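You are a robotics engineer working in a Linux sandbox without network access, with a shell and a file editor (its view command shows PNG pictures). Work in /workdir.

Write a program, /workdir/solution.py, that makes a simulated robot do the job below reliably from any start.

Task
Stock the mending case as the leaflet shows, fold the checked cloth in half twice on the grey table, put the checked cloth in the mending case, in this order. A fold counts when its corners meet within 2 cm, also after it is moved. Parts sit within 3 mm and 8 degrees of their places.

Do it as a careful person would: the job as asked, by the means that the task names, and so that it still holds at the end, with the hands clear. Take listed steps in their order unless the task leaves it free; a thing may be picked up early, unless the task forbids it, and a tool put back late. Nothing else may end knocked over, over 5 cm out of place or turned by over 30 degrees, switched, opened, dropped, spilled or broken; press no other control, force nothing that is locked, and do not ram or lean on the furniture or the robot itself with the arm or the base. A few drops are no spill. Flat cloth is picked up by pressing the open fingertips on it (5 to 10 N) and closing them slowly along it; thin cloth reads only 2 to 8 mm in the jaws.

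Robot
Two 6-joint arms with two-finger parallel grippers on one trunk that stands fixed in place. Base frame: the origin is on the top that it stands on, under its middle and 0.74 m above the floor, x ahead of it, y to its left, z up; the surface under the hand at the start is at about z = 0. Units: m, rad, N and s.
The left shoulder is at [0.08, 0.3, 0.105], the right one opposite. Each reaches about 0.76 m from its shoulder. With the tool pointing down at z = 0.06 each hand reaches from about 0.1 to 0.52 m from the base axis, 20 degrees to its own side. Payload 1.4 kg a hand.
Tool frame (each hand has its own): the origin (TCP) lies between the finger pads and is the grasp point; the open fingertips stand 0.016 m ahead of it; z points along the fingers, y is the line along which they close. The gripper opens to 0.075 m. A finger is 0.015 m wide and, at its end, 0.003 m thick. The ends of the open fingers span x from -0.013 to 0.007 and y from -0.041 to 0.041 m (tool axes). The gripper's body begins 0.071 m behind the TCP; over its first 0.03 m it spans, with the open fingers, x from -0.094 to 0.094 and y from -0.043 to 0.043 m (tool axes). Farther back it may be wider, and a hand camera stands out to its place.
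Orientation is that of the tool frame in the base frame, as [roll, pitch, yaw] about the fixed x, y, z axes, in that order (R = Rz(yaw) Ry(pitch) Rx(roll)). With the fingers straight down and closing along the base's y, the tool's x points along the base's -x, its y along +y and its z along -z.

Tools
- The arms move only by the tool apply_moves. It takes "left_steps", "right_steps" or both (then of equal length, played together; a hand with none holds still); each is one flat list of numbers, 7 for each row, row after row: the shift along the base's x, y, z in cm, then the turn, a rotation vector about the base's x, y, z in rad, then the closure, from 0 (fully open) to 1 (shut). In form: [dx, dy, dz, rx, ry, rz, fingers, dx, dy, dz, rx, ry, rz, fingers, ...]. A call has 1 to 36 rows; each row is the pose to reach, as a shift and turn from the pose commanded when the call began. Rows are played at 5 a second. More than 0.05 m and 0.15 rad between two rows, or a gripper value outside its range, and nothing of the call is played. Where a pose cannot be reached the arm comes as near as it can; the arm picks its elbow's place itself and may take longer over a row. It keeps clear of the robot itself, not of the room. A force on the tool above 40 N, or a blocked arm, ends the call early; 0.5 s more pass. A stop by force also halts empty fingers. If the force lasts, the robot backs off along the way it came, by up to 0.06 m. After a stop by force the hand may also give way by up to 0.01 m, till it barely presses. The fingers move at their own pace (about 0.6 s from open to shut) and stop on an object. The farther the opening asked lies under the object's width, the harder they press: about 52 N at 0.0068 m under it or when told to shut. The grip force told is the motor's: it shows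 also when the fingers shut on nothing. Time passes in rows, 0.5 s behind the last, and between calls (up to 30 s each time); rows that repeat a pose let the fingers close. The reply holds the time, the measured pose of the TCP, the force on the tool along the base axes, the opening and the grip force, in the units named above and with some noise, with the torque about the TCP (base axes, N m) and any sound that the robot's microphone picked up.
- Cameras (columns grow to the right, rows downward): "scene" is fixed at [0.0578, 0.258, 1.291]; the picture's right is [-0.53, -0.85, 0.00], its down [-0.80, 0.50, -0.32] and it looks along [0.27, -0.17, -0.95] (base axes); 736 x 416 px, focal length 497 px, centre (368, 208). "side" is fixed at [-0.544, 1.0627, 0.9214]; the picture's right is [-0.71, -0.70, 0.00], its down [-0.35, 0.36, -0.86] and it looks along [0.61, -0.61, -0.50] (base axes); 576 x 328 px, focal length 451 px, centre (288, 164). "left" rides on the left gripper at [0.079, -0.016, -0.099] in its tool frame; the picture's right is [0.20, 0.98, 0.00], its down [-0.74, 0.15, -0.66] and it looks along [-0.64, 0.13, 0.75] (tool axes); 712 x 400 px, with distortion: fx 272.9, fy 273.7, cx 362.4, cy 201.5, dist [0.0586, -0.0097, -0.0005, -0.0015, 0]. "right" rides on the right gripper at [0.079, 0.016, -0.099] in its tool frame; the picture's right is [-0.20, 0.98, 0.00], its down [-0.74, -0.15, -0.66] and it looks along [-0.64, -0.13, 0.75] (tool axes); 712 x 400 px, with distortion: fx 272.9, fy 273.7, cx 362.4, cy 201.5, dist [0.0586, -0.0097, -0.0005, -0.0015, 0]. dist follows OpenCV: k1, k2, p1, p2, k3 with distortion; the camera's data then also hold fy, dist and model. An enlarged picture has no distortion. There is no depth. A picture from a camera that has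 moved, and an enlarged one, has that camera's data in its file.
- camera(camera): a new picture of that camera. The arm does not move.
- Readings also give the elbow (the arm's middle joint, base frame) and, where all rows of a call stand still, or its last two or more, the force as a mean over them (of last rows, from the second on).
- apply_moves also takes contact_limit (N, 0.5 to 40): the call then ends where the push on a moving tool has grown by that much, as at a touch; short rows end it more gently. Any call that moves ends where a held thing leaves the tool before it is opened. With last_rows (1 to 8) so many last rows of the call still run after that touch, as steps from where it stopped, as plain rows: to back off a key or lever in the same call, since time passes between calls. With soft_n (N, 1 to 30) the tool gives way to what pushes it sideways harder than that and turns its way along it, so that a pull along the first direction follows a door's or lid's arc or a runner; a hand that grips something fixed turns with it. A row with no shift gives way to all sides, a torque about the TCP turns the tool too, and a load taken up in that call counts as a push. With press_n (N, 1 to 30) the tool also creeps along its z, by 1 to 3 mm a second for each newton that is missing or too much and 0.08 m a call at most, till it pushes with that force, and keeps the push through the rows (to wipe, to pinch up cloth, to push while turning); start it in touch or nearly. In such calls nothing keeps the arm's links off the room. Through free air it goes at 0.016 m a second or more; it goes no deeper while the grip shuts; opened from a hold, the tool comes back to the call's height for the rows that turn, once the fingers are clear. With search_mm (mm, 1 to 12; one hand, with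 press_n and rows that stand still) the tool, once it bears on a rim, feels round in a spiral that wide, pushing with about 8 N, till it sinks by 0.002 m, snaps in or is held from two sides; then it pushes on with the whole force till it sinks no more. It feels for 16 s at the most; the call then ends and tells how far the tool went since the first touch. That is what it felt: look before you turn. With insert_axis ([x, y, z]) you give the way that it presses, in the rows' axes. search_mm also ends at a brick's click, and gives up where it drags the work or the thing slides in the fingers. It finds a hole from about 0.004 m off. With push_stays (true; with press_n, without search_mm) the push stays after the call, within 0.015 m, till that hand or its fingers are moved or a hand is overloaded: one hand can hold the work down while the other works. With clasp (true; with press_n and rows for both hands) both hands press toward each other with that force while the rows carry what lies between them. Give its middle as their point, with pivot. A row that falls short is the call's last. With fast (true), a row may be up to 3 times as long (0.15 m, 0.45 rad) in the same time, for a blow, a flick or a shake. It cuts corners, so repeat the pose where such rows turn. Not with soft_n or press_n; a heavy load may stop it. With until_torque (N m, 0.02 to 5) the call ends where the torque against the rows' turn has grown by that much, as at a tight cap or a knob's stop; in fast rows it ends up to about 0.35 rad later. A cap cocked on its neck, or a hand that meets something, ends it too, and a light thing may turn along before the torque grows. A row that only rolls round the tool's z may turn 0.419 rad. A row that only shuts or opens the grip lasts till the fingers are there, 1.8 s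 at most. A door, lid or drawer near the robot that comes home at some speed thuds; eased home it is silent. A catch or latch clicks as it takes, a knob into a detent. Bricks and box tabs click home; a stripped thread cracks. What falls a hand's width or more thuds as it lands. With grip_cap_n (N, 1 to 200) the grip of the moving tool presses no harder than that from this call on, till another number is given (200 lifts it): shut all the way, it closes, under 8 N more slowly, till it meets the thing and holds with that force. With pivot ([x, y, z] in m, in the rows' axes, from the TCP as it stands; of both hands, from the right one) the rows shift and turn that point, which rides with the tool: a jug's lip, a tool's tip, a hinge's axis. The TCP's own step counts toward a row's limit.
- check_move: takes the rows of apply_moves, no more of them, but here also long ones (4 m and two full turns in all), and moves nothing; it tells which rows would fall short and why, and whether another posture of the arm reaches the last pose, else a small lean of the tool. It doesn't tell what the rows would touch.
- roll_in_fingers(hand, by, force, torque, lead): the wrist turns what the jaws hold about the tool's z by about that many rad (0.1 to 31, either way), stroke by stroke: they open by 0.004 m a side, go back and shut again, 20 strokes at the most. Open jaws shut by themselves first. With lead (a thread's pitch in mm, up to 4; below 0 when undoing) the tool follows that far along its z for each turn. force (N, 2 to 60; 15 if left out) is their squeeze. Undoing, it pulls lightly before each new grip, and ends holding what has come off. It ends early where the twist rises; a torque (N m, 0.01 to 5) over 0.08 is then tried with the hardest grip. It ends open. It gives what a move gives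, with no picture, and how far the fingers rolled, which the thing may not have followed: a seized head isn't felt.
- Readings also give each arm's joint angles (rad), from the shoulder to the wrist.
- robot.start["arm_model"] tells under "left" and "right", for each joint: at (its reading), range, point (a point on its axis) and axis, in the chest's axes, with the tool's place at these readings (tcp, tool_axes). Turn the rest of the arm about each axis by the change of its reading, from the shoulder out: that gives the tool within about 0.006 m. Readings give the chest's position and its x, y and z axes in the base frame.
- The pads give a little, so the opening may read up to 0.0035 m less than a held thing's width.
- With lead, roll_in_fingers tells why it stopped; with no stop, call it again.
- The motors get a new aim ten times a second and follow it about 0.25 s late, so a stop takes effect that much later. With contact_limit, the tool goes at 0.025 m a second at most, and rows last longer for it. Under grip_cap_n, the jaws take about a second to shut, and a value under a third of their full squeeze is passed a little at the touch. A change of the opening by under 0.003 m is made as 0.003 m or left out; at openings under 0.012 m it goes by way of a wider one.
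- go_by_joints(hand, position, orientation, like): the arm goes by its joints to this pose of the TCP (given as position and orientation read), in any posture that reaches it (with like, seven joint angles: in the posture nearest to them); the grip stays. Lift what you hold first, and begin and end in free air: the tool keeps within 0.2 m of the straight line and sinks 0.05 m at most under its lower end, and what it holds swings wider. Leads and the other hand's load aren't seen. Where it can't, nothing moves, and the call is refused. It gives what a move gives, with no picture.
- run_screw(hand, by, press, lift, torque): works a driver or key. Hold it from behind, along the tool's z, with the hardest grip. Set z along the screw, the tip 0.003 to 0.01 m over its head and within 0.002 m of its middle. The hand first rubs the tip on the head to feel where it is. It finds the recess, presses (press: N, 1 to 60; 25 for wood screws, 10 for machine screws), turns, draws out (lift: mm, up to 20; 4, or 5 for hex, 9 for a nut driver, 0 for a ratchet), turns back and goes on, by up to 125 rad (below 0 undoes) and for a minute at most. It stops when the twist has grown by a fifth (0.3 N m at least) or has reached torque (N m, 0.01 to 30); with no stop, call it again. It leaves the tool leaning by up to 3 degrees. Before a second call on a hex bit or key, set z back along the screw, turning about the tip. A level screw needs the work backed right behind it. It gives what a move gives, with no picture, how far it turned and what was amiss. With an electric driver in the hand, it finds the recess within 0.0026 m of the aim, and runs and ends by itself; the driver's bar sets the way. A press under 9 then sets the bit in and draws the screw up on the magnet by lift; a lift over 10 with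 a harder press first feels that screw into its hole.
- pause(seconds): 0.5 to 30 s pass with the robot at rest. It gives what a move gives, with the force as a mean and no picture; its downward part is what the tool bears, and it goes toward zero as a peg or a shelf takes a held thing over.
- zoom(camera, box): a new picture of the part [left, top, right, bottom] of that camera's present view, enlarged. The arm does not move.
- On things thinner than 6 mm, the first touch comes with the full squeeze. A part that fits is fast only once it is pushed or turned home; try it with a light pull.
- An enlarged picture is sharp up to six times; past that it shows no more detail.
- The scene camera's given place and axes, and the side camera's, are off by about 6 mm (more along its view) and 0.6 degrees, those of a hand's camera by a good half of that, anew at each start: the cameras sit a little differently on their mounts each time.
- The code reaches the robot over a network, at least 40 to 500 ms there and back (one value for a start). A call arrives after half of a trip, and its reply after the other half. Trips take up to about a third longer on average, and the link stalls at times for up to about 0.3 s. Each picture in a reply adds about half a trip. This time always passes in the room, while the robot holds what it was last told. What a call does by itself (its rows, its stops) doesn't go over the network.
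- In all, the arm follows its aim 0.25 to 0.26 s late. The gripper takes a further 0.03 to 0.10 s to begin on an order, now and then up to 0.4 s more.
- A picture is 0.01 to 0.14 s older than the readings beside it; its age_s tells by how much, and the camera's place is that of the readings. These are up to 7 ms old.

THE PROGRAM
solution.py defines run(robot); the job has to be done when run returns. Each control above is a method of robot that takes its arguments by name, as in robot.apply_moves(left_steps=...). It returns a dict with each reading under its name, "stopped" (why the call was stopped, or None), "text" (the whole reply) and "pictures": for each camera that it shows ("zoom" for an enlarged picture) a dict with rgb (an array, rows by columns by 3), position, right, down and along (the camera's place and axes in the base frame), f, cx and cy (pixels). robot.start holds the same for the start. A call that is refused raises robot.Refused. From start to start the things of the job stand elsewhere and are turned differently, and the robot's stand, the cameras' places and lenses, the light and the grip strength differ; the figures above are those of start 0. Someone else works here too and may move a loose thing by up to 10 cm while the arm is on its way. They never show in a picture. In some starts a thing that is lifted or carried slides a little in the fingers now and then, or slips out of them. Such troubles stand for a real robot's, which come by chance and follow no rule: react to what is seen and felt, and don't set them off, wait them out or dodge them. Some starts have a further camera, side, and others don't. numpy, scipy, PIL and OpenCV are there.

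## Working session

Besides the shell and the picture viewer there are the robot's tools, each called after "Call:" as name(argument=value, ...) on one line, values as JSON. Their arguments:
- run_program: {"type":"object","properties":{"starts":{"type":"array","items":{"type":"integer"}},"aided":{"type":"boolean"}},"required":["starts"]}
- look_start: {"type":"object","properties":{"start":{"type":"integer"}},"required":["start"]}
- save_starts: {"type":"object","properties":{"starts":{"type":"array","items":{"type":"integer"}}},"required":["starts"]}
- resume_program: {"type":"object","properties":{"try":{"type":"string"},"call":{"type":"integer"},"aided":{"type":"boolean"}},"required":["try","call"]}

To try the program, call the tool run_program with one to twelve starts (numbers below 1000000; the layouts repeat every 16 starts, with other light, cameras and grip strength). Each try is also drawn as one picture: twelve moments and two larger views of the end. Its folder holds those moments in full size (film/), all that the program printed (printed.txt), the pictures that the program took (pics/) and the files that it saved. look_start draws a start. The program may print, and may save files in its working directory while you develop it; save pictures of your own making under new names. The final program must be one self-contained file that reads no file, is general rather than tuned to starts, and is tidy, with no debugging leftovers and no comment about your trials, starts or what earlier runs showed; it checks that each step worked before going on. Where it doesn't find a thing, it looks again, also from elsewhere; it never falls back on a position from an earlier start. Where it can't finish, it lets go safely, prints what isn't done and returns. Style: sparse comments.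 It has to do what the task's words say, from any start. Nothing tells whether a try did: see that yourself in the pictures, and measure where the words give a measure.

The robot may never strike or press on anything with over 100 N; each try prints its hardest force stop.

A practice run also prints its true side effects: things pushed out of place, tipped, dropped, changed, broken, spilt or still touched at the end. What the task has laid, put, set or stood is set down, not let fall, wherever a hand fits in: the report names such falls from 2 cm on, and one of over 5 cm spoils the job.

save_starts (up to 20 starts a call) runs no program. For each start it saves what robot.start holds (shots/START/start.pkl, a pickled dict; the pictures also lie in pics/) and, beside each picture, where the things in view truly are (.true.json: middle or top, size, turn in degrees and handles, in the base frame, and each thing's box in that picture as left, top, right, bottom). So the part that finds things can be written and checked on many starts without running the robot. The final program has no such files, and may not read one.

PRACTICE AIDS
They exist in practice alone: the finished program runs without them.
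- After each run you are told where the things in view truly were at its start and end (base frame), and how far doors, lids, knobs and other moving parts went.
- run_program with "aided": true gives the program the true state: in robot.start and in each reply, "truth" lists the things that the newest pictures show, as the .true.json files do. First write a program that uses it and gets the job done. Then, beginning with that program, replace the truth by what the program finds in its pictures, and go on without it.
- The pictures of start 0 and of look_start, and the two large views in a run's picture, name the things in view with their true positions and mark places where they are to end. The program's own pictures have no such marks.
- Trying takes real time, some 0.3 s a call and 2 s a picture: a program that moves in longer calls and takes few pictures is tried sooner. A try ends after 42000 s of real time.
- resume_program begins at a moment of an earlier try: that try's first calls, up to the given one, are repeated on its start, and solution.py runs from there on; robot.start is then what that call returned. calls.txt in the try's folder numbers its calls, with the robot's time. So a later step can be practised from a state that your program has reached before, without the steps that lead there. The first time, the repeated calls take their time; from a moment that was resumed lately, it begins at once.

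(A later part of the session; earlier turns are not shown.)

View /workdir/v/a.png

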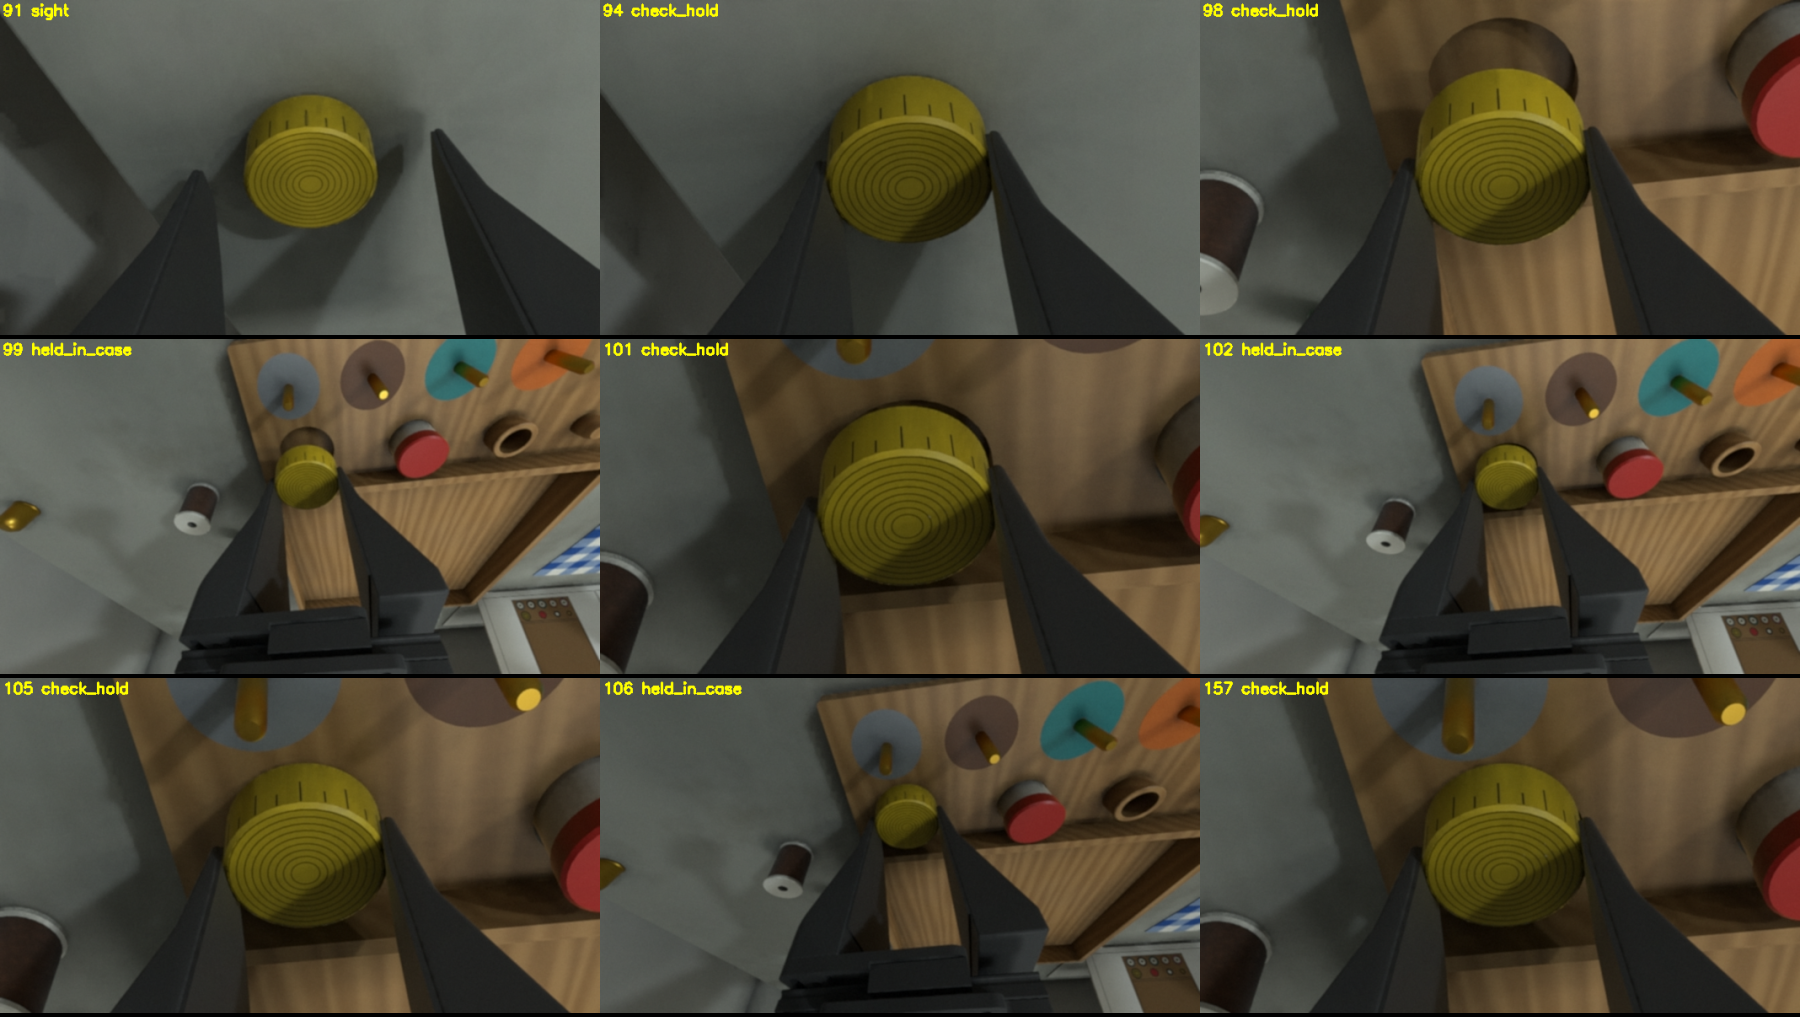

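```bash
cd /workdir && cat > t15.py <<'E'
from devlib import *
import devlib
ims=[]
for run in ('013_start1','013_start5'):
    V=runviews(run); last=None
    for m in V:
        if m['who'][-1]=='check_hold' and m['who'][-2]=='pick' and m['held'][0] in ('pin pot','tape measure','thimble','needle tube','teal'):
            v=load(m); p=Part(*m['held']).moved(m['tool']); p=fit_part(v,p,3e-5,.001)
            pts,_,sh=p.outline(v.eye); im=cv2.resize(bgr(v),None,fx=2,fy=2,interpolation=cv2.INTER_CUBIC)
            im=np.clip(im*1.4,0,255).astype(np.uint8)
            if run.endswith('1'): dots(im,v.project(pts[sh])*2+.5,(255,0,255),1)
            c=(v.project(p.middle)*2).astype(int); r=int(np.abs(v.project(pts[sh])*2-c).max()*1.12)
            im=cv2.copyMakeBorder(im,300,300,300,300,0)[c[1]+300-r:c[1]+300+r,c[0]+300-r:c[0]+300+r]
            ims.append(cv2.resize(im,(400,400),interpolation=cv2.INTER_AREA))
cv2.imwrite('v/a.png',np.vstack([np.hstack(ims[:5]),np.hstack(ims[5:10])]))
E
python3 t15.py
```

```text
(no output)
```

View /workdir/v/a.png

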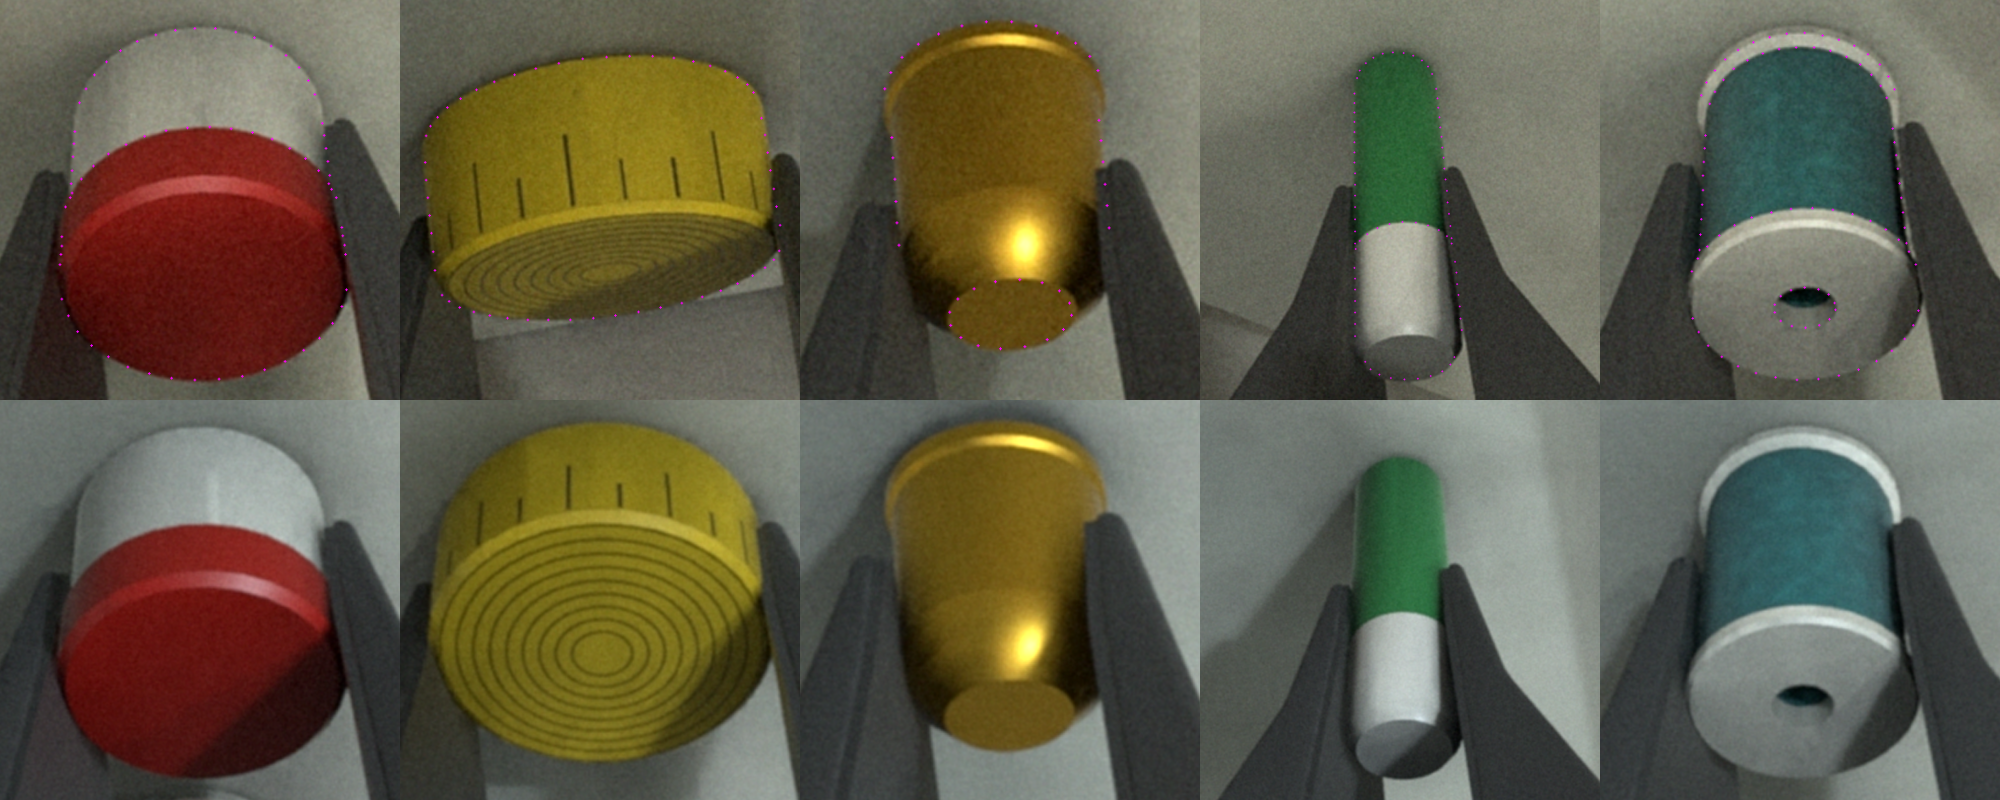

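```bash
cd /workdir && python3 - <<'E'
import re
s=open('src/4_parts.py').read()
s=s.replace("[(12.3, 34, FAR, TOP_SEEN, 0), (12.4, 34, NEAR, TOP_HIDDEN, 0),","[(12.3, 34, FAR, TOP_SEEN, 0), (12, 34, NEAR, TOP_SEEN, 1), (12.4, 34, NEAR, TOP_HIDDEN, 0),")
s=s.replace("[(14.45, 26, FAR, TOP_SEEN, 0), ","[(14.45, 25.5, FAR, TOP_SEEN, 0), (13.7, 26, NEAR, TOP_SEEN, 1), ")
s=s.replace("[(17.9, 15.6, FAR, TOP_SEEN, 0), ","[(17.9, 15.6, FAR, TOP_SEEN, 0), (17.3, 16, NEAR, TOP_SEEN, 1), ")
s=s.replace("[(6.7, 61.7, FAR, TOP_SEEN, 0), ","[(6.7, 61.7, FAR, TOP_SEEN, 0), (6.6, 62, NEAR, TOP_SEEN, 1), ")
open('src/4_parts.py','w').write(s)
s=open('src/2_vision.py').read()
s=s.replace("BOARD, .007)","BOARD, .005)")
open('src/2_vision.py','w').write(s)
E
cat > t16.py <<'E'
from dims import *
import devlib; devlib.VERB=0
items={}
for run in sys.argv[1:]:
    V=runviews(run)
    for i,m in enumerate(V):
        w=m['who']
        if w[-1]=='check_hold' and w[-2]=='pick':
            v=load(m); p=fit_part(v,Part(*m['held']).moved(m['tool']),.003,.003); sig=([.003,.003,.003],.006); tag='p'
        elif w[-1]=='insert' and V[i-1]['who'][-1]=='insert':
            parts=[Part(*q[:3]) for q in m['parts']]; cam=fit_case(load(V[i-1]),m['case'],.004,parts)
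            if cam is None: continue
            v=load(m); v.frame=cam; n=parts[-1].name; x,y,_,z=SEATS[n]; p=Part(n,np.array([x,y,z])); sig=([.0003,.0003,.0001],.005); tag='s'
        else: continue
        items.setdefault('spool' if p.name in THREADS else p.name,[]).append((v,p,*sig,tag))
for k,it in items.items():
    u=fitdims(k,[i[:4] for i in it]); print(' seated off',[(a[:3]*i[2]*1000).round(2).tolist() for a,i in zip(u,it) if i[4]=='s'][:7])
E
python3 t16.py 012_start1 012_start9 013_start0 013_start1 013_start5 013_start10
```

```text
Traceback (most recent call last):
  File "/workdir/t16.py", line 5, in <module>
    V=runviews(run)
  File "/workdir/devlib.py", line 41, in runviews
    with open(d+'/views.pkl','rb') as f:
         ~~~~^^^^^^^^^^^^^^^^^^^^^
FileNotFoundError: [Errno 2] No such file or directory: '/workdir/runs/012_start1/views.pkl'
```

```bash
cd /workdir && python3 t16.py 013_start0 013_start1 013_start5 013_start10
```

```text
pin pot 8
    [14.51, 25.32, 1.0, 1.0, 0.0] 115 0.048
    [13.56, 26.22, 0.0, 1.0, 1.0] 88 0.024
    [14.3, 26.0, 0.0, 2.0, 0.0] 0 
    [14.54, 18.17, 0.0, 0.0, 0.0] 127 0.022
    [13.83, 1.02, 0.0, 0.0, 0.0] 93 0.025
    [13.85, 0.5, 1.0, 3.0, 0.0] 0 
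    [13.89, 3.0, 14.11, 14.0] 63 0.047
    [14.61, 20.0, 14.6, 24.0] 32 0.035
 seated off [[0.54, 0.5, 0.03], [-0.47, 0.07, -0.03], [0.02, 0.5, -0.0], [0.22, 0.27, 0.01]]
tape measure 7
    [17.73, 15.69, 1.0, 1.0, 0.0] 121 0.061
    [16.84, 16.2, 0.0, 1.0, 1.0] 132 0.019
    [17.9, 15.6, 0.0, 2.0, 0.0] 0 
    [17.72, 1.02, 0.0, 0.0, 0.0] 106 0.037
    [17.9, 0.4, 1.0, 3.0, 0.0] 0 
    [17.95, 2.0, 17.89, 14.0] 60 0.072
 seated off [[0.16, -0.08, 0.02], [-0.33, 0.13, -0.03], [0.34, 0.33, 0.02]]
thimble 6
    [8.98, 0.36, 0.0, 0.0, 0.0] 78 0.029
    [9.1, 0.2, 1.0, 3.0, 0.0] 0 
    [5.02, 22.41, 1.0, 1.0, 0.0] 48 0.04
    [4.93, 22.45, 0.0, 0.0, 0.0] 46 0.036
    [8.74, 4.0, 8.2, 15.0] 44 0.108
 seated off [[0.04, 0.16, 0.01], [0.17, -0.1, 0.02], [-0.02, 0.38, 0.01]]
needle tube 4
    [6.4, 61.59, 1.0, 1.0, 0.0] 29 0.056
    [6.55, 61.62, 0.0, 1.0, 1.0] 19 0.034
    [6.7, 61.7, 0.0, 2.0, 0.0] 0 
    [7.98, 42.14, 0.0, 0.0, -1.0] 34 0.05
    [7.72, 0.04, 0.0, 0.0, 0.0] 31 0.083
    [7.45, 0.0, 1.0, 3.0, 0.0] 0 
    [7.72, 3.0, 8.13, 40.0] 81 0.091
    [8.04, 45.0, 8.03, 58.0] 28 0.034
 seated off [[-0.21, 0.02, -0.03], [-0.05, 0.25, 0.01]]
spool 10
    [12.25, 33.84, 1.0, 1.0, 0.0] 118 0.048
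    [11.95, 33.86, 0.0, 1.0, 1.0] 91 0.016
    [12.4, 34.0, 0.0, 2.0, 0.0] 0 
    [3.28, 34.02, 0.0, 1.0, 1.0] 70 0.029
    [3.28, 34.0, 1.0, 1.0, 1.0] 60 0.034
    [12.47, 31.69, 0.0, 0.0, -1.0] 117 0.013
    [11.43, 2.95, 0.0, 0.0, 1.0] 150 0.023
    [12.66, 1.96, 0.0, 0.0, 0.0] 160 0.025
    [12.4, 0.0, 1.0, 3.0, 0.0] 0 
    [11.57, 6.0, 11.73, 26.0] 88 0.055
 seated off [[0.31, 0.15, 0.01], [0.52, 0.47, 0.04], [0.01, 0.42, -0.01], [-0.33, 0.23, 0.0]]
```

```bash
cd /workdir && python3 - <<'E'
s=open('src/4_parts.py').read()
a=s.index('def spool(thread)'); b=s.index('class Part:')
s=s[:a]+'''def spool(thread):
    return Shape(12.6, 34, 24.5, 14,
                 [(12.25, 33.85, FAR, TOP_SEEN, 0), (11.95, 33.9, NEAR, TOP_SEEN, 1),
                  (12, 33.9, NEAR, TOP_HIDDEN, 0), (3.3, 34, NEAR, TOP_SEEN, 1), (3.3, 34, FAR, TOP_SEEN, 1),
                  (12.5, 31.7, NEAR, ALWAYS, -1), (11.4, 2.9, NEAR, ALWAYS, 1),
                  (12.6, 1.9, NEAR, ALWAYS, 0), (12.2, 0, FAR, FOOT_SEEN, 0)],
                 [(11.6, 6, 11.7, 26)],
                 [(thread, 11.7, (7, 14, 21), NEAR, ALWAYS), ('white', 8.5, (34,), FAR, TOP_SEEN)])


SHAPES = {thread: spool(thread) for thread in THREADS}
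SHAPES['pin pot'] = Shape(
    14.6, 26, 29, 12,
    [(14.5, 25.3, FAR, TOP_SEEN, 0), (13.55, 26.1, NEAR, TOP_SEEN, 1), (13.6, 26, NEAR, TOP_HIDDEN, 0),
     (14.55, 18.15, NEAR, ALWAYS, 0), (13.85, 1, NEAR, ALWAYS, 0), (13.5, .3, FAR, FOOT_SEEN, 0)],
    [(13.95, 3, 14.05, 14), (14.6, 20, 14.6, 24)],
    [('red', 14.5, (22,), NEAR, ALWAYS), ('red', 10, (26,), FAR, TOP_SEEN),
     ('clear', 14, (5, 11), NEAR, ALWAYS)])
SHAPES['tape measure'] = Shape(
    18, 16, 36, 8.5,
    [(17.75, 15.6, FAR, TOP_SEEN, 0), (16.85, 16.1, NEAR, TOP_SEEN, 1), (17.2, 16, NEAR, TOP_HIDDEN, 0),
     (17.75, .9, NEAR, ALWAYS, 0), (17.5, .3, FAR, FOOT_SEEN, 0)],
    [(17.95, 2, 17.95, 14)],
    [('yellow', 18, (4, 11), NEAR, ALWAYS), ('yellow', 13, (16,), FAR, TOP_SEEN)])
SHAPES['thimble'] = Shape(
    9.1, 22, 17, 12,
    [(9, .3, NEAR, ALWAYS, 0), (9, .2, FAR, FOOT_SEEN, 0), (5, 22.3, FAR, TOP_SEEN, 0),
     (4.95, 22.3, NEAR, ALWAYS, 0)],
    [(8.65, 4, 8.2, 15)],
    [('gold', 8.3, (4, 10, 16), NEAR, ALWAYS), ('gold', 3, (22,), FAR, TOP_SEEN)])
SHAPES['needle tube'] = Shape(
    8.1, 61.5, 16, 30,
    [(6.5, 61.6, FAR, TOP_SEEN, 0), (6.55, 61.6, NEAR, TOP_SEEN, 1), (6.6, 61.6, NEAR, TOP_HIDDEN, 0),
     (8, 42.15, NEAR, ALWAYS, -1), (7.6, 0, NEAR, ALWAYS, 0), (7.45, 0, FAR, FOOT_SEEN, 0)],
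    [(7.85, 3, 8, 40), (8.05, 45, 8.05, 58)],
    [('green', 7.9, (6, 17, 28, 38), NEAR, ALWAYS), ('clear', 8, (49, 56), NEAR, ALWAYS)])


'''+s[b:]
open('src/4_parts.py','w').write(s)
E
for r in 1 5; do grep "case fit" runs/013_start$r/log.txt | tail -12 | tr -s ' ' | tr '\n' ';'; echo; done
cat > t17.py <<'E'
from devlib import *
ims=[]
for run in ('013_start1','013_start5'):
    V=[m for m in runviews(run) if m['who'][-1]=='held_in_case']; m=V[-1]; v=load(m)
    parts=[Part(*q[:3]) for q in m['parts']]+[Part(*m['held']).moved(m['tool'])]
    marks = CASE_MARKS[((place(inverse(m['case'])@v.frame) - CASE_MARKS[:, :3]) * CASE_MARKS[:, 9:12]).sum(1) <= 0]
    for part in parts: marks = marks[~part.hides(apply(m['case'], marks[:, :3]), v.eye)]
    px=v.project(apply(m['case'],marks[:,:3])); ims.append(dots(bgr(v),px[v.shows(px)]))
mont(ims,'v/a.png',2,900)
E
python3 t17.py
```

```text
287 351s case fit 291 325;291 356s case fit 349 378;310 382s case fit 177 189;313 385s case fit 167 178;317 391s case fit 155 171;321 397s case fit 151 168;324 400s case fit 136 153;328 405s case fit 179 194;347 432s case fit 138 150;350 435s case fit 127 134;354 441s case fit 121 130;357 445s case fit 48 122;
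296 363s case fit 331 366;315 390s case fit 177 184;318 394s case fit 158 170;322 401s case fit 149 165;326 408s case fit 153 168;330 414s case fit 151 166;333 419s case fit 126 150;337 425s case fit 174 188;356 452s case fit 127 138;359 456s case fit 117 129;363 463s case fit 112 125;366 467s case fit 51 117;
```

View /workdir/v/a.png

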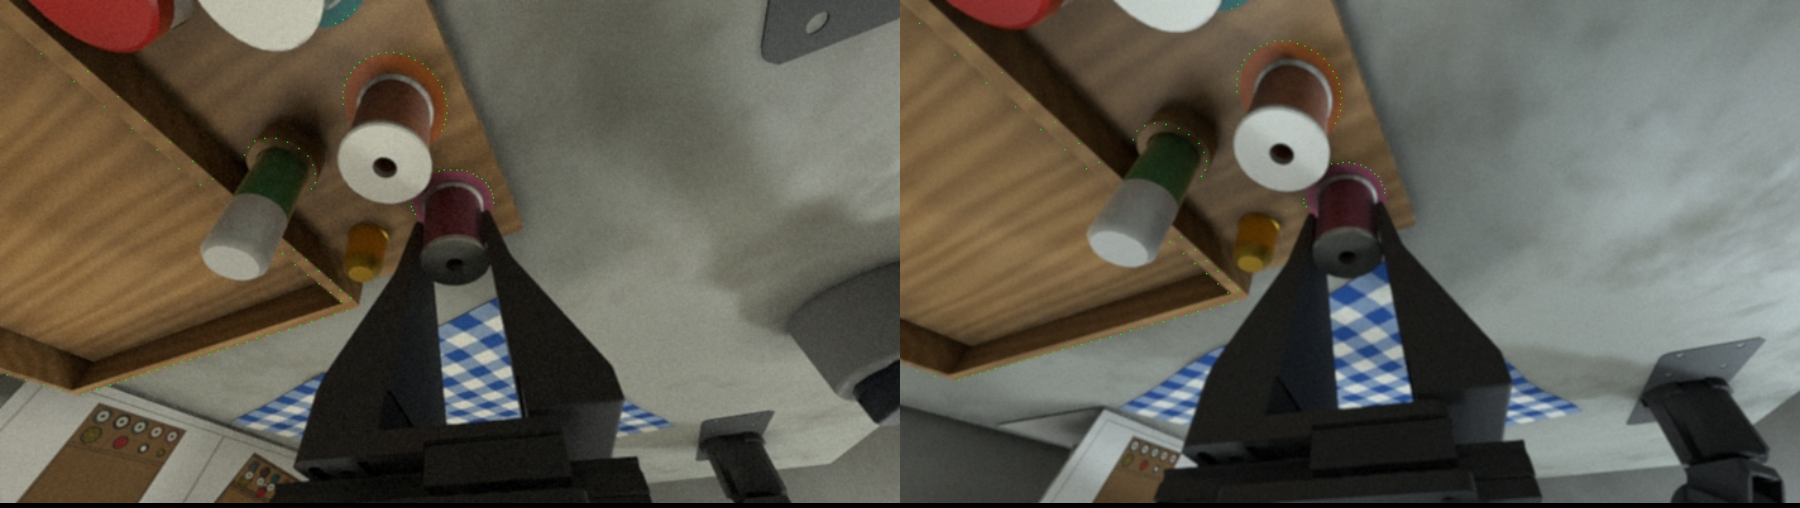

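```bash
cd /workdir && for r in 0 1 5 10; do ./lg 013_start$r "in case|PECKS|SEATED" | grep -A2 PECKS | grep -v "^--" | sed -E 's/^[0-9]+ [0-9]+s //; s/ off.*//' | tr '\n' ' ' | sed 's/PECKS/\n/g' | cut -c1-200; done; cat old/e2.py | head -60
```

```text
 pin pot 1 in case pin pot[42.8 -15.6 3.4][-0. -0. 1.]0.70 SEATED pin pot[305.2 -155.4 6.9][-0.02 -0. 1. ]0.60 [0.1768 0.599 -0.1127] 

 pin pot 1 in case pin pot[42.3 -16.1 3. ][-0.01 -0. 1. ]0.68 SEATED pin pot[254.2 -301.7 6.2][0. 0.01 1. ]0.52 [-1.178 -0.0852 -0.8342] 
 tape measure 13 in case tape measure[46.8 -82.6 3.8][-0.01 0.01 1. ]0.74 SEATED tape measure[254.9 -369.9 5.4][-0.01 -0. 1. ]0.73 [-0.7345 -0.3316 -1.5888] 
 thimble 1 in case thimble[42.4 90.2 11.7][-0.01 -0. 1. ]0.66 SEATED thimble[256.1 -195.4 11.2][-0. -0. 1.]0.71 [0.1616 0.2343 0.186 ] 
 needle tube 1 in case needle tube[43.6 42.2 2.8][-0.01 -0. 1. ]0.55 SEATED needle tube[255.8 -243.6 4.7][0. 0. 1.]0.72 [-0.3462 0.0128 -0.3171] 
 teal 1 in case teal[1.7 -0.8 9.5][0. 0. 1.]0.91 SEATED teal[214.9 -285.8 11.2][-0.01 0. 1. ]0.82 [0.6395 -0.0334 0.192 ] 
 orange 2 in case orange[1.6 47.1 9.2][0. -0. 1.]0.91 SEATED orange[214.8 -240.1 11.4][-0. -0.01 1. ]0.79 [0.6845 0.7279 0.4386] 
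 pink 1 

 pin pot 2 in case pin pot[42.1 -15.6 3.7][-0. 0. 1.]0.67 SEATED pin pot[312.4 -153.4 6.5][-0. 0.01 1. ]0.56 [-0.6491 0.495 -0.541 ] 
 tape measure 3 in case tape measure[42. -84. 6.6][0.08 -0.01 1. ]0.92 SEATED tape measure[314.2 -222. 7.6][0. 0.01 1. ]0.62 [0.8581 -0.1275 0.5974] 
 thimble 4 in case thimble[42. 89.7 11.5][-0. -0. 1.]0.67 SEATED thimble[314. -48. 11.2][-0. -0.01 1. ]0.68 [0.3303 -0.099 0.2288] 
 needle tube 2 in case needle tube[43.1 43.2 3.3][-0. -0. 1.]0.39 SEATED needle tube[313.5 -95.8 5. ][0.01 0.01 1. ]0.66 [-0.3612 0.0933 -0.0259] 
 teal 2 in case teal[1.2 -0.4 10. ][-0. 0. 1.]0.94 SEATED teal[272.4 -137.7 11. ][-0.01 0. 1. ]0.82 [0.3925 0.2865 0.0014] 
 orange 3 in case orange[0.4 46.4 9.8][-0. -0. 1.]0.91 SEATED orange[271.7 -92.4 11.1][-0. -0.01 1. ]0.82 [-0.1531 0.573 0.0786] 
 pink 1 

 pin pot 2 in case pin pot[42.4 -15.8 3.5][-0. 0. 1.]0.67 SEATED pin pot[324.6 -259.5 6.6][0. 0.01 1. ]0.52 [-0.5549 0.1096 -0.4376] 
 tape measure 13 in case tape measure[43.4 -85.4 5.5][0.13 -0. 0.99]0.64 SEATED tape measure[324.8 -327.2 5.8][-0. -0.01 1. ]0.48 [-0.9618 0.4585 -1.2015] 
 thimble 1 in case thimble[42.6 90.5 11.6][-0. -0. 1.]0.67 SEATED thimble[325.7 -153.1 11.3][-0. -0. 1.]0.68 [0.5549 0.5659 0.347 ] 
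def main(d):
    def cloth(r):
        t=[t for t in r['truth'] if t['name']=='checked cloth']
        d.say({k:v for k,v in t[0].items() if k not in('name','box')} if t else None); return t[0] if t else None
    c=cloth(d.robot.start); C=np.array(c['corners']); mid=C.mean(0)
    def look():
        cloth(d.zoom('scene',mid,.5)); d.zoom('side',mid+[0,0,.05],.35)
    fl,nl,nr,fr=C
    u=(fl+fr-nl-nr); u/=np.linalg.norm(u); v=np.array([-u[1],u[0],0]); yaw=np.arctan2(u[1],u[0])
    Z=np.array([0,0,1.])
    A={'left':fl-u*.03-v*.03,'right':fr-u*.03+v*.03}; B={'left':nl+u*.03-v*.03,'right':nr+u*.03+v*.03}
    R={'left':tool(yaw-PI/2),'right':tool(yaw+PI/2)}
    for h in BASE: d.go(h,A[h]+Z*.1,R[h])
    d.move({h:(A[h]+Z*.04,None,.3) for h in BASE})
    look()
    for h in BASE:
        d.move({h:(A[h]-Z*.005,None,None)},step=.005,contact_limit=6)
        d.say(d.r['text'][:300])
        d.move({h:(None,None,None)},n=6,press_n=7)
        d.call('camera',camera=h)
        d.move({h:(None,None,1)},n=12,press_n=7)
        d.say(d.r['text'][:200],d.r['text'][-400:])
        d.call('camera',camera=h); d.zoom('side',A[h],.15)
    d.move({h:(d.cmd[h][0]+Z*.05-u*.02,None,None) for h in BASE},step=.015)
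    look()
    for h in BASE: d.call('camera',camera=h)
    d.move({h:((A[h]+B[h])/2+Z*.12,None,None) for h in BASE},step=.015)
    look()
    d.move({h:(B[h]+Z*.035,None,None) for h in BASE},step=.015)
    look()
    for h in BASE: d.call('camera',camera=h)
    d.move({h:(None,None,.6) for h in BASE},n=5)
    d.move({h:(B[h]+Z*.12,None,None) for h in BASE},step=.015)
    d.move({h:(BASE[h]+[.3,0,.015],tool(0),None) for h in BASE})
    look()
    h='right'
    for ax in np.eye(3):
        for s in [1]*8+[-1]*10: d.move({h:(d.cmd[h][0]+ax*s*.001,None,None)})
    d.call('pause',seconds=2); d.show([h])
```

```bash
cd /workdir && cat > t18.py <<'E'
from devlib import *
for i in range(16):
    T=truth(i); c=[t for t in T if 'cloth' in t['name'] and 'corners' in t][0]; C=np.array(c.get('own_corners',c['corners'])); L=[t for t in T if 'leaflet' in t['name']][0]
    print(i,'case',place(truecase(i))[:2],'cloth',C.mean(0)[:2].round(3),'yaw',round(np.degrees((heading(C[1]-C[0])+PI/4)%(PI/2)-PI/4)),'leaflet',L.get('centre',L.get('top'))[:2])
print(c)
E
python3 t18.py
```

```text
0 case [ 0.261 -0.142] cloth [0.382 0.236] yaw -4 leaflet [0.647, 0.203]
1 case [ 0.211 -0.292] cloth [0.328 0.08 ] yaw 15 leaflet [0.614, 0.014]
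2 case [ 0.211 -0.392] cloth [ 0.271 -0.038] yaw 19 leaflet [0.613, -0.023]
3 case [ 0.211 -0.392] cloth [ 0.317 -0.015] yaw 19 leaflet [0.614, 0.011]
4 case [ 0.211 -0.392] cloth [ 0.279 -0.079] yaw 8 leaflet [0.611, -0.083]
5 case [ 0.261 -0.142] cloth [0.359 0.212] yaw 19 leaflet [0.662, 0.301]
6 case [ 0.261 -0.142] cloth [0.396 0.238] yaw 3 leaflet [0.666, 0.253]
7 case [ 0.211 -0.392] cloth [ 0.301 -0.07 ] yaw 3 leaflet [0.61, -0.077]
8 case [ 0.211 -0.242] cloth [0.33  0.132] yaw 7 leaflet [0.611, 0.156]
9 case [ 0.261 -0.342] cloth [0.33  0.042] yaw 27 leaflet [0.66, 0.069]
10 case [ 0.261 -0.242] cloth [0.328 0.103] yaw -1 leaflet [0.666, 0.09]
11 case [ 0.211 -0.392] cloth [ 0.318 -0.07 ] yaw 2 leaflet [0.611, -0.036]
12 case [ 0.261 -0.142] cloth [0.348 0.183] yaw 9 leaflet [0.664, 0.196]
13 case [ 0.211 -0.292] cloth [0.33 0.07] yaw -2 leaflet [0.613, 0.055]
14 case [ 0.261 -0.142] cloth [0.365 0.214] yaw 2 leaflet [0.674, 0.284]
15 case [ 0.261 -0.142] cloth [0.33  0.198] yaw 11 leaflet [0.659, 0.2]
{'name': 'checked cloth', 'centre': [0.335, 0.195, 0.001], 'corners': [[0.464, 0.389, 0.001], [0.136, 0.335, 0.002], [0.197, 0.007, 0.001], [0.525, 0.061, 0.001]], 'top_z': 0.002, 'own_corners': [[0.136, 0.335, 0.002], [0.197, 0.007, 0.001], [0.525, 0.061, 0.001], [0.464, 0.389, 0.001]], 'lies_open': 1.0, 'box': [-18, -11, 486, 193]}
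```

```bash
cd /workdir && cat > ed.py <<'E'
def sub(f,a,b,n=1):
    p='/workdir/src/'+f; s=open(p).read(); assert s.count(a)>=1,(f,a[:60]); assert n==0 or s.count(a)==n,(f,a[:60],s.count(a)); open(p,'w').write(s.replace(a,b))
def between(f,a,b,new):
    """replace from a up to (not including) b; b=None: to the end"""
    p='/workdir/src/'+f; s=open(p).read(); assert s.count(a)==1,(f,a,s.count(a)); i=s.index(a); j=len(s) if b is None else s.index(b,i+1); open(p,'w').write(s[:i]+new+s[j:])
E
python3 - <<'E'
from ed import *
between('2_vision.py',"    outward = np.array([-1., 0, 1])","    add(stretch(tray[3], tray[0], 30)",'''    board, tray = rectangle(CASE_FRONT, .05, CASE_SIDE, BOARD), rectangle(TRAY_FRONT, CASE_BACK, CASE_SIDE, WALL_TOP)
    for corners, i, count in ((board, 3, 36), (board, 0, 12), (board, 2, 12), (tray, 0, 30), (tray, 1, 24), (tray, 2, 30)):
        points, tangents = stretch(corners[i], corners[i - 3], count)
        outward = np.cross(tangents[0], Z)
        add((points, tangents), [-1, 0, 1], outward, True)
        add((flat(points), tangents), [-1, 0, 1], -outward, True)
''')
between('2_vision.py',"def case_patches():","def fit_case(",'''def case_likeness(view, frames):
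    """How well the picture's colours agree with a case at each of the frames."""
    def share(colour, points):
        pixels = view.project(apply(frames, points))
        return np.where(view.shows(pixels), lookup(view.colour(colour), pixels), .25).mean(1)

    discs = [share(name + ' disc', ring([0, SEATS[name][1], BOARD], .012, 6)[0]) for name in THREADS]
    inside = np.vstack([border(rectangle(-.019, .28, .112, BOARD), 7)[0],
                        grid([.021, .06], np.linspace(-.1, .1, 5), [BOARD])])
    wood = share('wood', inside) - share('wood', border(rectangle(-.04, .33, .15, BOARD), 5)[0])
    return np.average([*discs, wood], 0, [1, 1, 1, 1, .4, 2])


def find_case(view):
    """The case's rough frame anywhere on the table, or None."""
    spots = grid(np.arange(-.1, .75, .008), np.arange(-.85, .85, .008), [BOARD])
    pixels = view.project(spots)
    states = []
    for name in ('teal', 'pink'):
        strength = lookup(view.colour(name + ' disc'), pixels) * view.shows(pixels)
        for spot, yaw in product(spots[np.argsort(-strength)[:40]], span(PI, .07)):
            states.append(flat(spot - rot(yaw * Z) @ Y * SEATS[name][1]) + yaw * Z)
    best = states[case_likeness(view, planar(np.array(states))).argmax()]
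    frames = planar(best + grid(span(.012, .002), span(.012, .002), span(.08, .02)))
    merit = case_likeness(view, frames)
    dev('case likeness', merit.max())  #D
    return frames[merit.argmax()] if merit.max() > .45 else None


def spot_case(view, case):
    """The case's rough frame in a view whose own frame may be some degrees off."""
    def frames(changes):
        return pose(view.eye + changes[..., :3], rot(changes[..., 3:])) @ pose(-view.eye) @ case

    random = np.random.default_rng(0)
    changes = random.normal(0, np.repeat([.015, .06], 3), (6000, 6))
    for _ in range(7):
        best = changes[np.argsort(-case_likeness(view, frames(changes)))[:40]]
        changes = random.multivariate_normal(best.mean(0), 1.5 * np.cov(best.T), 1200)
    return frames(best.mean(0))


''')
sub('2_vision.py',"if found.sum() < 60:","if found.sum() < 40:")
sub('2_vision.py',"(place(frame) - place(guess)) / .008]","(place(frame) - place(guess)) / doubt]")
sub('2_vision.py',"good > max(70, .68 * shown)","good > max(60, .62 * shown)")

sub('1_geometry.py',"def nudged(frame, change):","""def backed(tools, distance):
    return tools @ pose(-distance * Z)


def nudged(frame, change):""")
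sub('6_stock.py',"""def backed(tools, distance):
    return tools @ pose(-distance * Z)


""","")
between('5_robot.py',"    def steps(self, aims, openings):","    def follow(",'''    def steps(self, aims, openings):
        turns = rotvec(aims @ inverse(self.aim))
        for last, turn in zip(turns, turns[1:]):
            if norm(turn - last) > PI:
                turn -= 2 * PI * unit(turn)
        rows = np.c_[100 * (place(aims) - place(self.aim)), turns, np.clip(1 - openings / OPEN, 0, 1)]
        return {f'{self.side}_steps': rows.ravel().tolist()}

''')
between('5_robot.py',"    def quiver(self","        \"\"\"Follow the poses with",'''    def withdraw(self, distance=.055):
        """Draw the hand back along its fingers, or lift it where that is out of reach."""
        end = backed(self.goal, distance)
        self.glide(end if self.reaches(end, 0) else self.raised(self.goal, distance), .01)

    def quiver(self, tools, strengths):
''')
sub('5_robot.py',"        return choices[in_range(backward(self.root, choices) - self.offsets, .03).argmax()]","        return next(iter(choices[self.reaches(choices, .03)]), tool)")
sub('5_robot.py',"    def aim_for(self, tools):","""    def reaches(self, tools, margin=.015):
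        return in_range(backward(self.root, tools) - self.offsets, margin)

    def aim_for(self, tools):""")
sub('5_robot.py',"    def effort(self, tools):",'''    def sees(self, tools, points):
        """The share of the points that the camera has in view, beside the fingers, at each tool pose."""
        shares = self.camera.pixels(apply(inverse(tools @ self.mount), points)) / self.camera.size
        across, down = abs(shares[..., 0] - .5), shares[..., 1]
        return ((across < .45) & (down > .06) & (down < .38 + across)).mean(1)

    def effort(self, tools):''')
between('5_robot.py',"        for some in np.array_split(np.arange(count), -(-count // 36)):","    def look(self, points=None):\n        \"\"\"A view from the scene",'''        for some in np.array_split(np.arange(count), -(-count // 24)):
            steps = {}
            for arm, (aims, openings) in rows.items():
                steps.update(arm.steps(aims[some], openings[some]))
            reply = self.call('apply_moves', **steps, **options)
            short = 'out of reach' in reply['text']
            for arm, (aims, openings) in rows.items():
                arm.aim, arm.opening = aims[some[-1]], openings[some[-1]]
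                if reply['stopped'] or short and norm(place(arm.aim) - place(arm.read_pose)) > .015:
                    arm.aim = arm.read_pose
                    if 'contact_limit' not in options:
                        raise Stopped(reply['stopped'] or f'the {arm.side} arm fell short')
            if reply['stopped']:
                return True
        return False

''')
sub('1_geometry.py','class Stopped(Exception):','class Stopped(Trouble):')
between('5_robot.py',"def learn_room(rig):",None,'''def calibrate_on_case(arm, centre):
    """Calibrate an arm on views of the case, taken from all over the area round centre."""
    case, draw = arm.room.case, arm.rig.random.uniform
    board = apply(case, grid([0, .06], [-.1, 0, .1], [BOARD]))
    sightings, postures = [], []
    arm.set_opening(.015)
    for _ in range(22):
        places = centre + draw([-.15, -.18, .125 if len(sightings) < 3 else .105], [.15, .18, .19], (2500, 3))
        yaws = heading(board.mean(0) + .1 * arm.outward(centre) - places) + draw(-2, 2, 2500)
        tools = pose(places, rot(draw(-.4, .4, (2500, 3)) * [1, 1, 0]) @ hand_down(yaws, draw(-.3, .7, 2500)))
        tools = tools[arm.sees(tools, board) == 1]
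        tools = tools[arm.clearance(tools) > .035]
        arm.go_to_any(varied(arm, tools, postures) if postures else tools[np.argsort(arm.effort(tools))])
        postures.append(arm.joints)
        view = arm.look(apply(case, rectangle(-.05, .3, .14, 0)) if len(sightings) > 2 else None)
        camera = fit_case(view, spot_case(view, case) if len(sightings) < 5 else case, .008)
        if camera is not None:
            sightings.append((arm.read_joints(), case @ camera))
            arm.calibrate(sightings)
        if len(sightings) == 11:
            break
    if len(sightings) < 5:
        raise Trouble(f'the {arm.side} hand does not see the case well enough')


def learn_room(rig):
    """Find table, leaflet and case, and calibrate the scene camera and both arms on the case."""
    room = rig.room

    def find_furniture(view):
        (room.table, _), (leaflet, merit) = find_table(view), find_leaflet(view)
        room.leaflet = leaflet if merit > .35 else None
        dev('table', place(room.table), 'leaflet', place(leaflet), merit)  #D

    find_furniture(rig.look())
    for sideways in (-.25, 0, -.45, .25):
        area = grid(np.linspace(.18, .55, 8), sideways + span(.24, .04), [0])
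        for arm in rig.arms:
            arm.stand_aside(area)
        overview = rig.look()
        room.case = find_case(overview)
        if room.case is not None:
            break
    else:
        raise Trouble('the mending case was not found')
    from_scene = fit_case(rig.look(apply(room.case, rectangle(-.05, .32, .14, 0))), room.case, .006)
    if from_scene is not None:
        seen = rig.scene.frame @ inverse(from_scene)
        room.case = pose(place(room.case), rot(heading(seen[:3, 0]) * Z))
        overview.frame = rig.scene.frame = room.case @ from_scene
    find_furniture(overview)
    calibrate_on_case(rig.left, apply(room.case, [.06, .34, 0]))
    rig.left.stand_aside(grid(np.linspace(.1, .55, 8), np.linspace(-.4, .35, 12), [0]))
    calibrate_on_case(rig.right, apply(room.case, [.07, -.05, 0]))
''')
E
```

```text
(no output)
```

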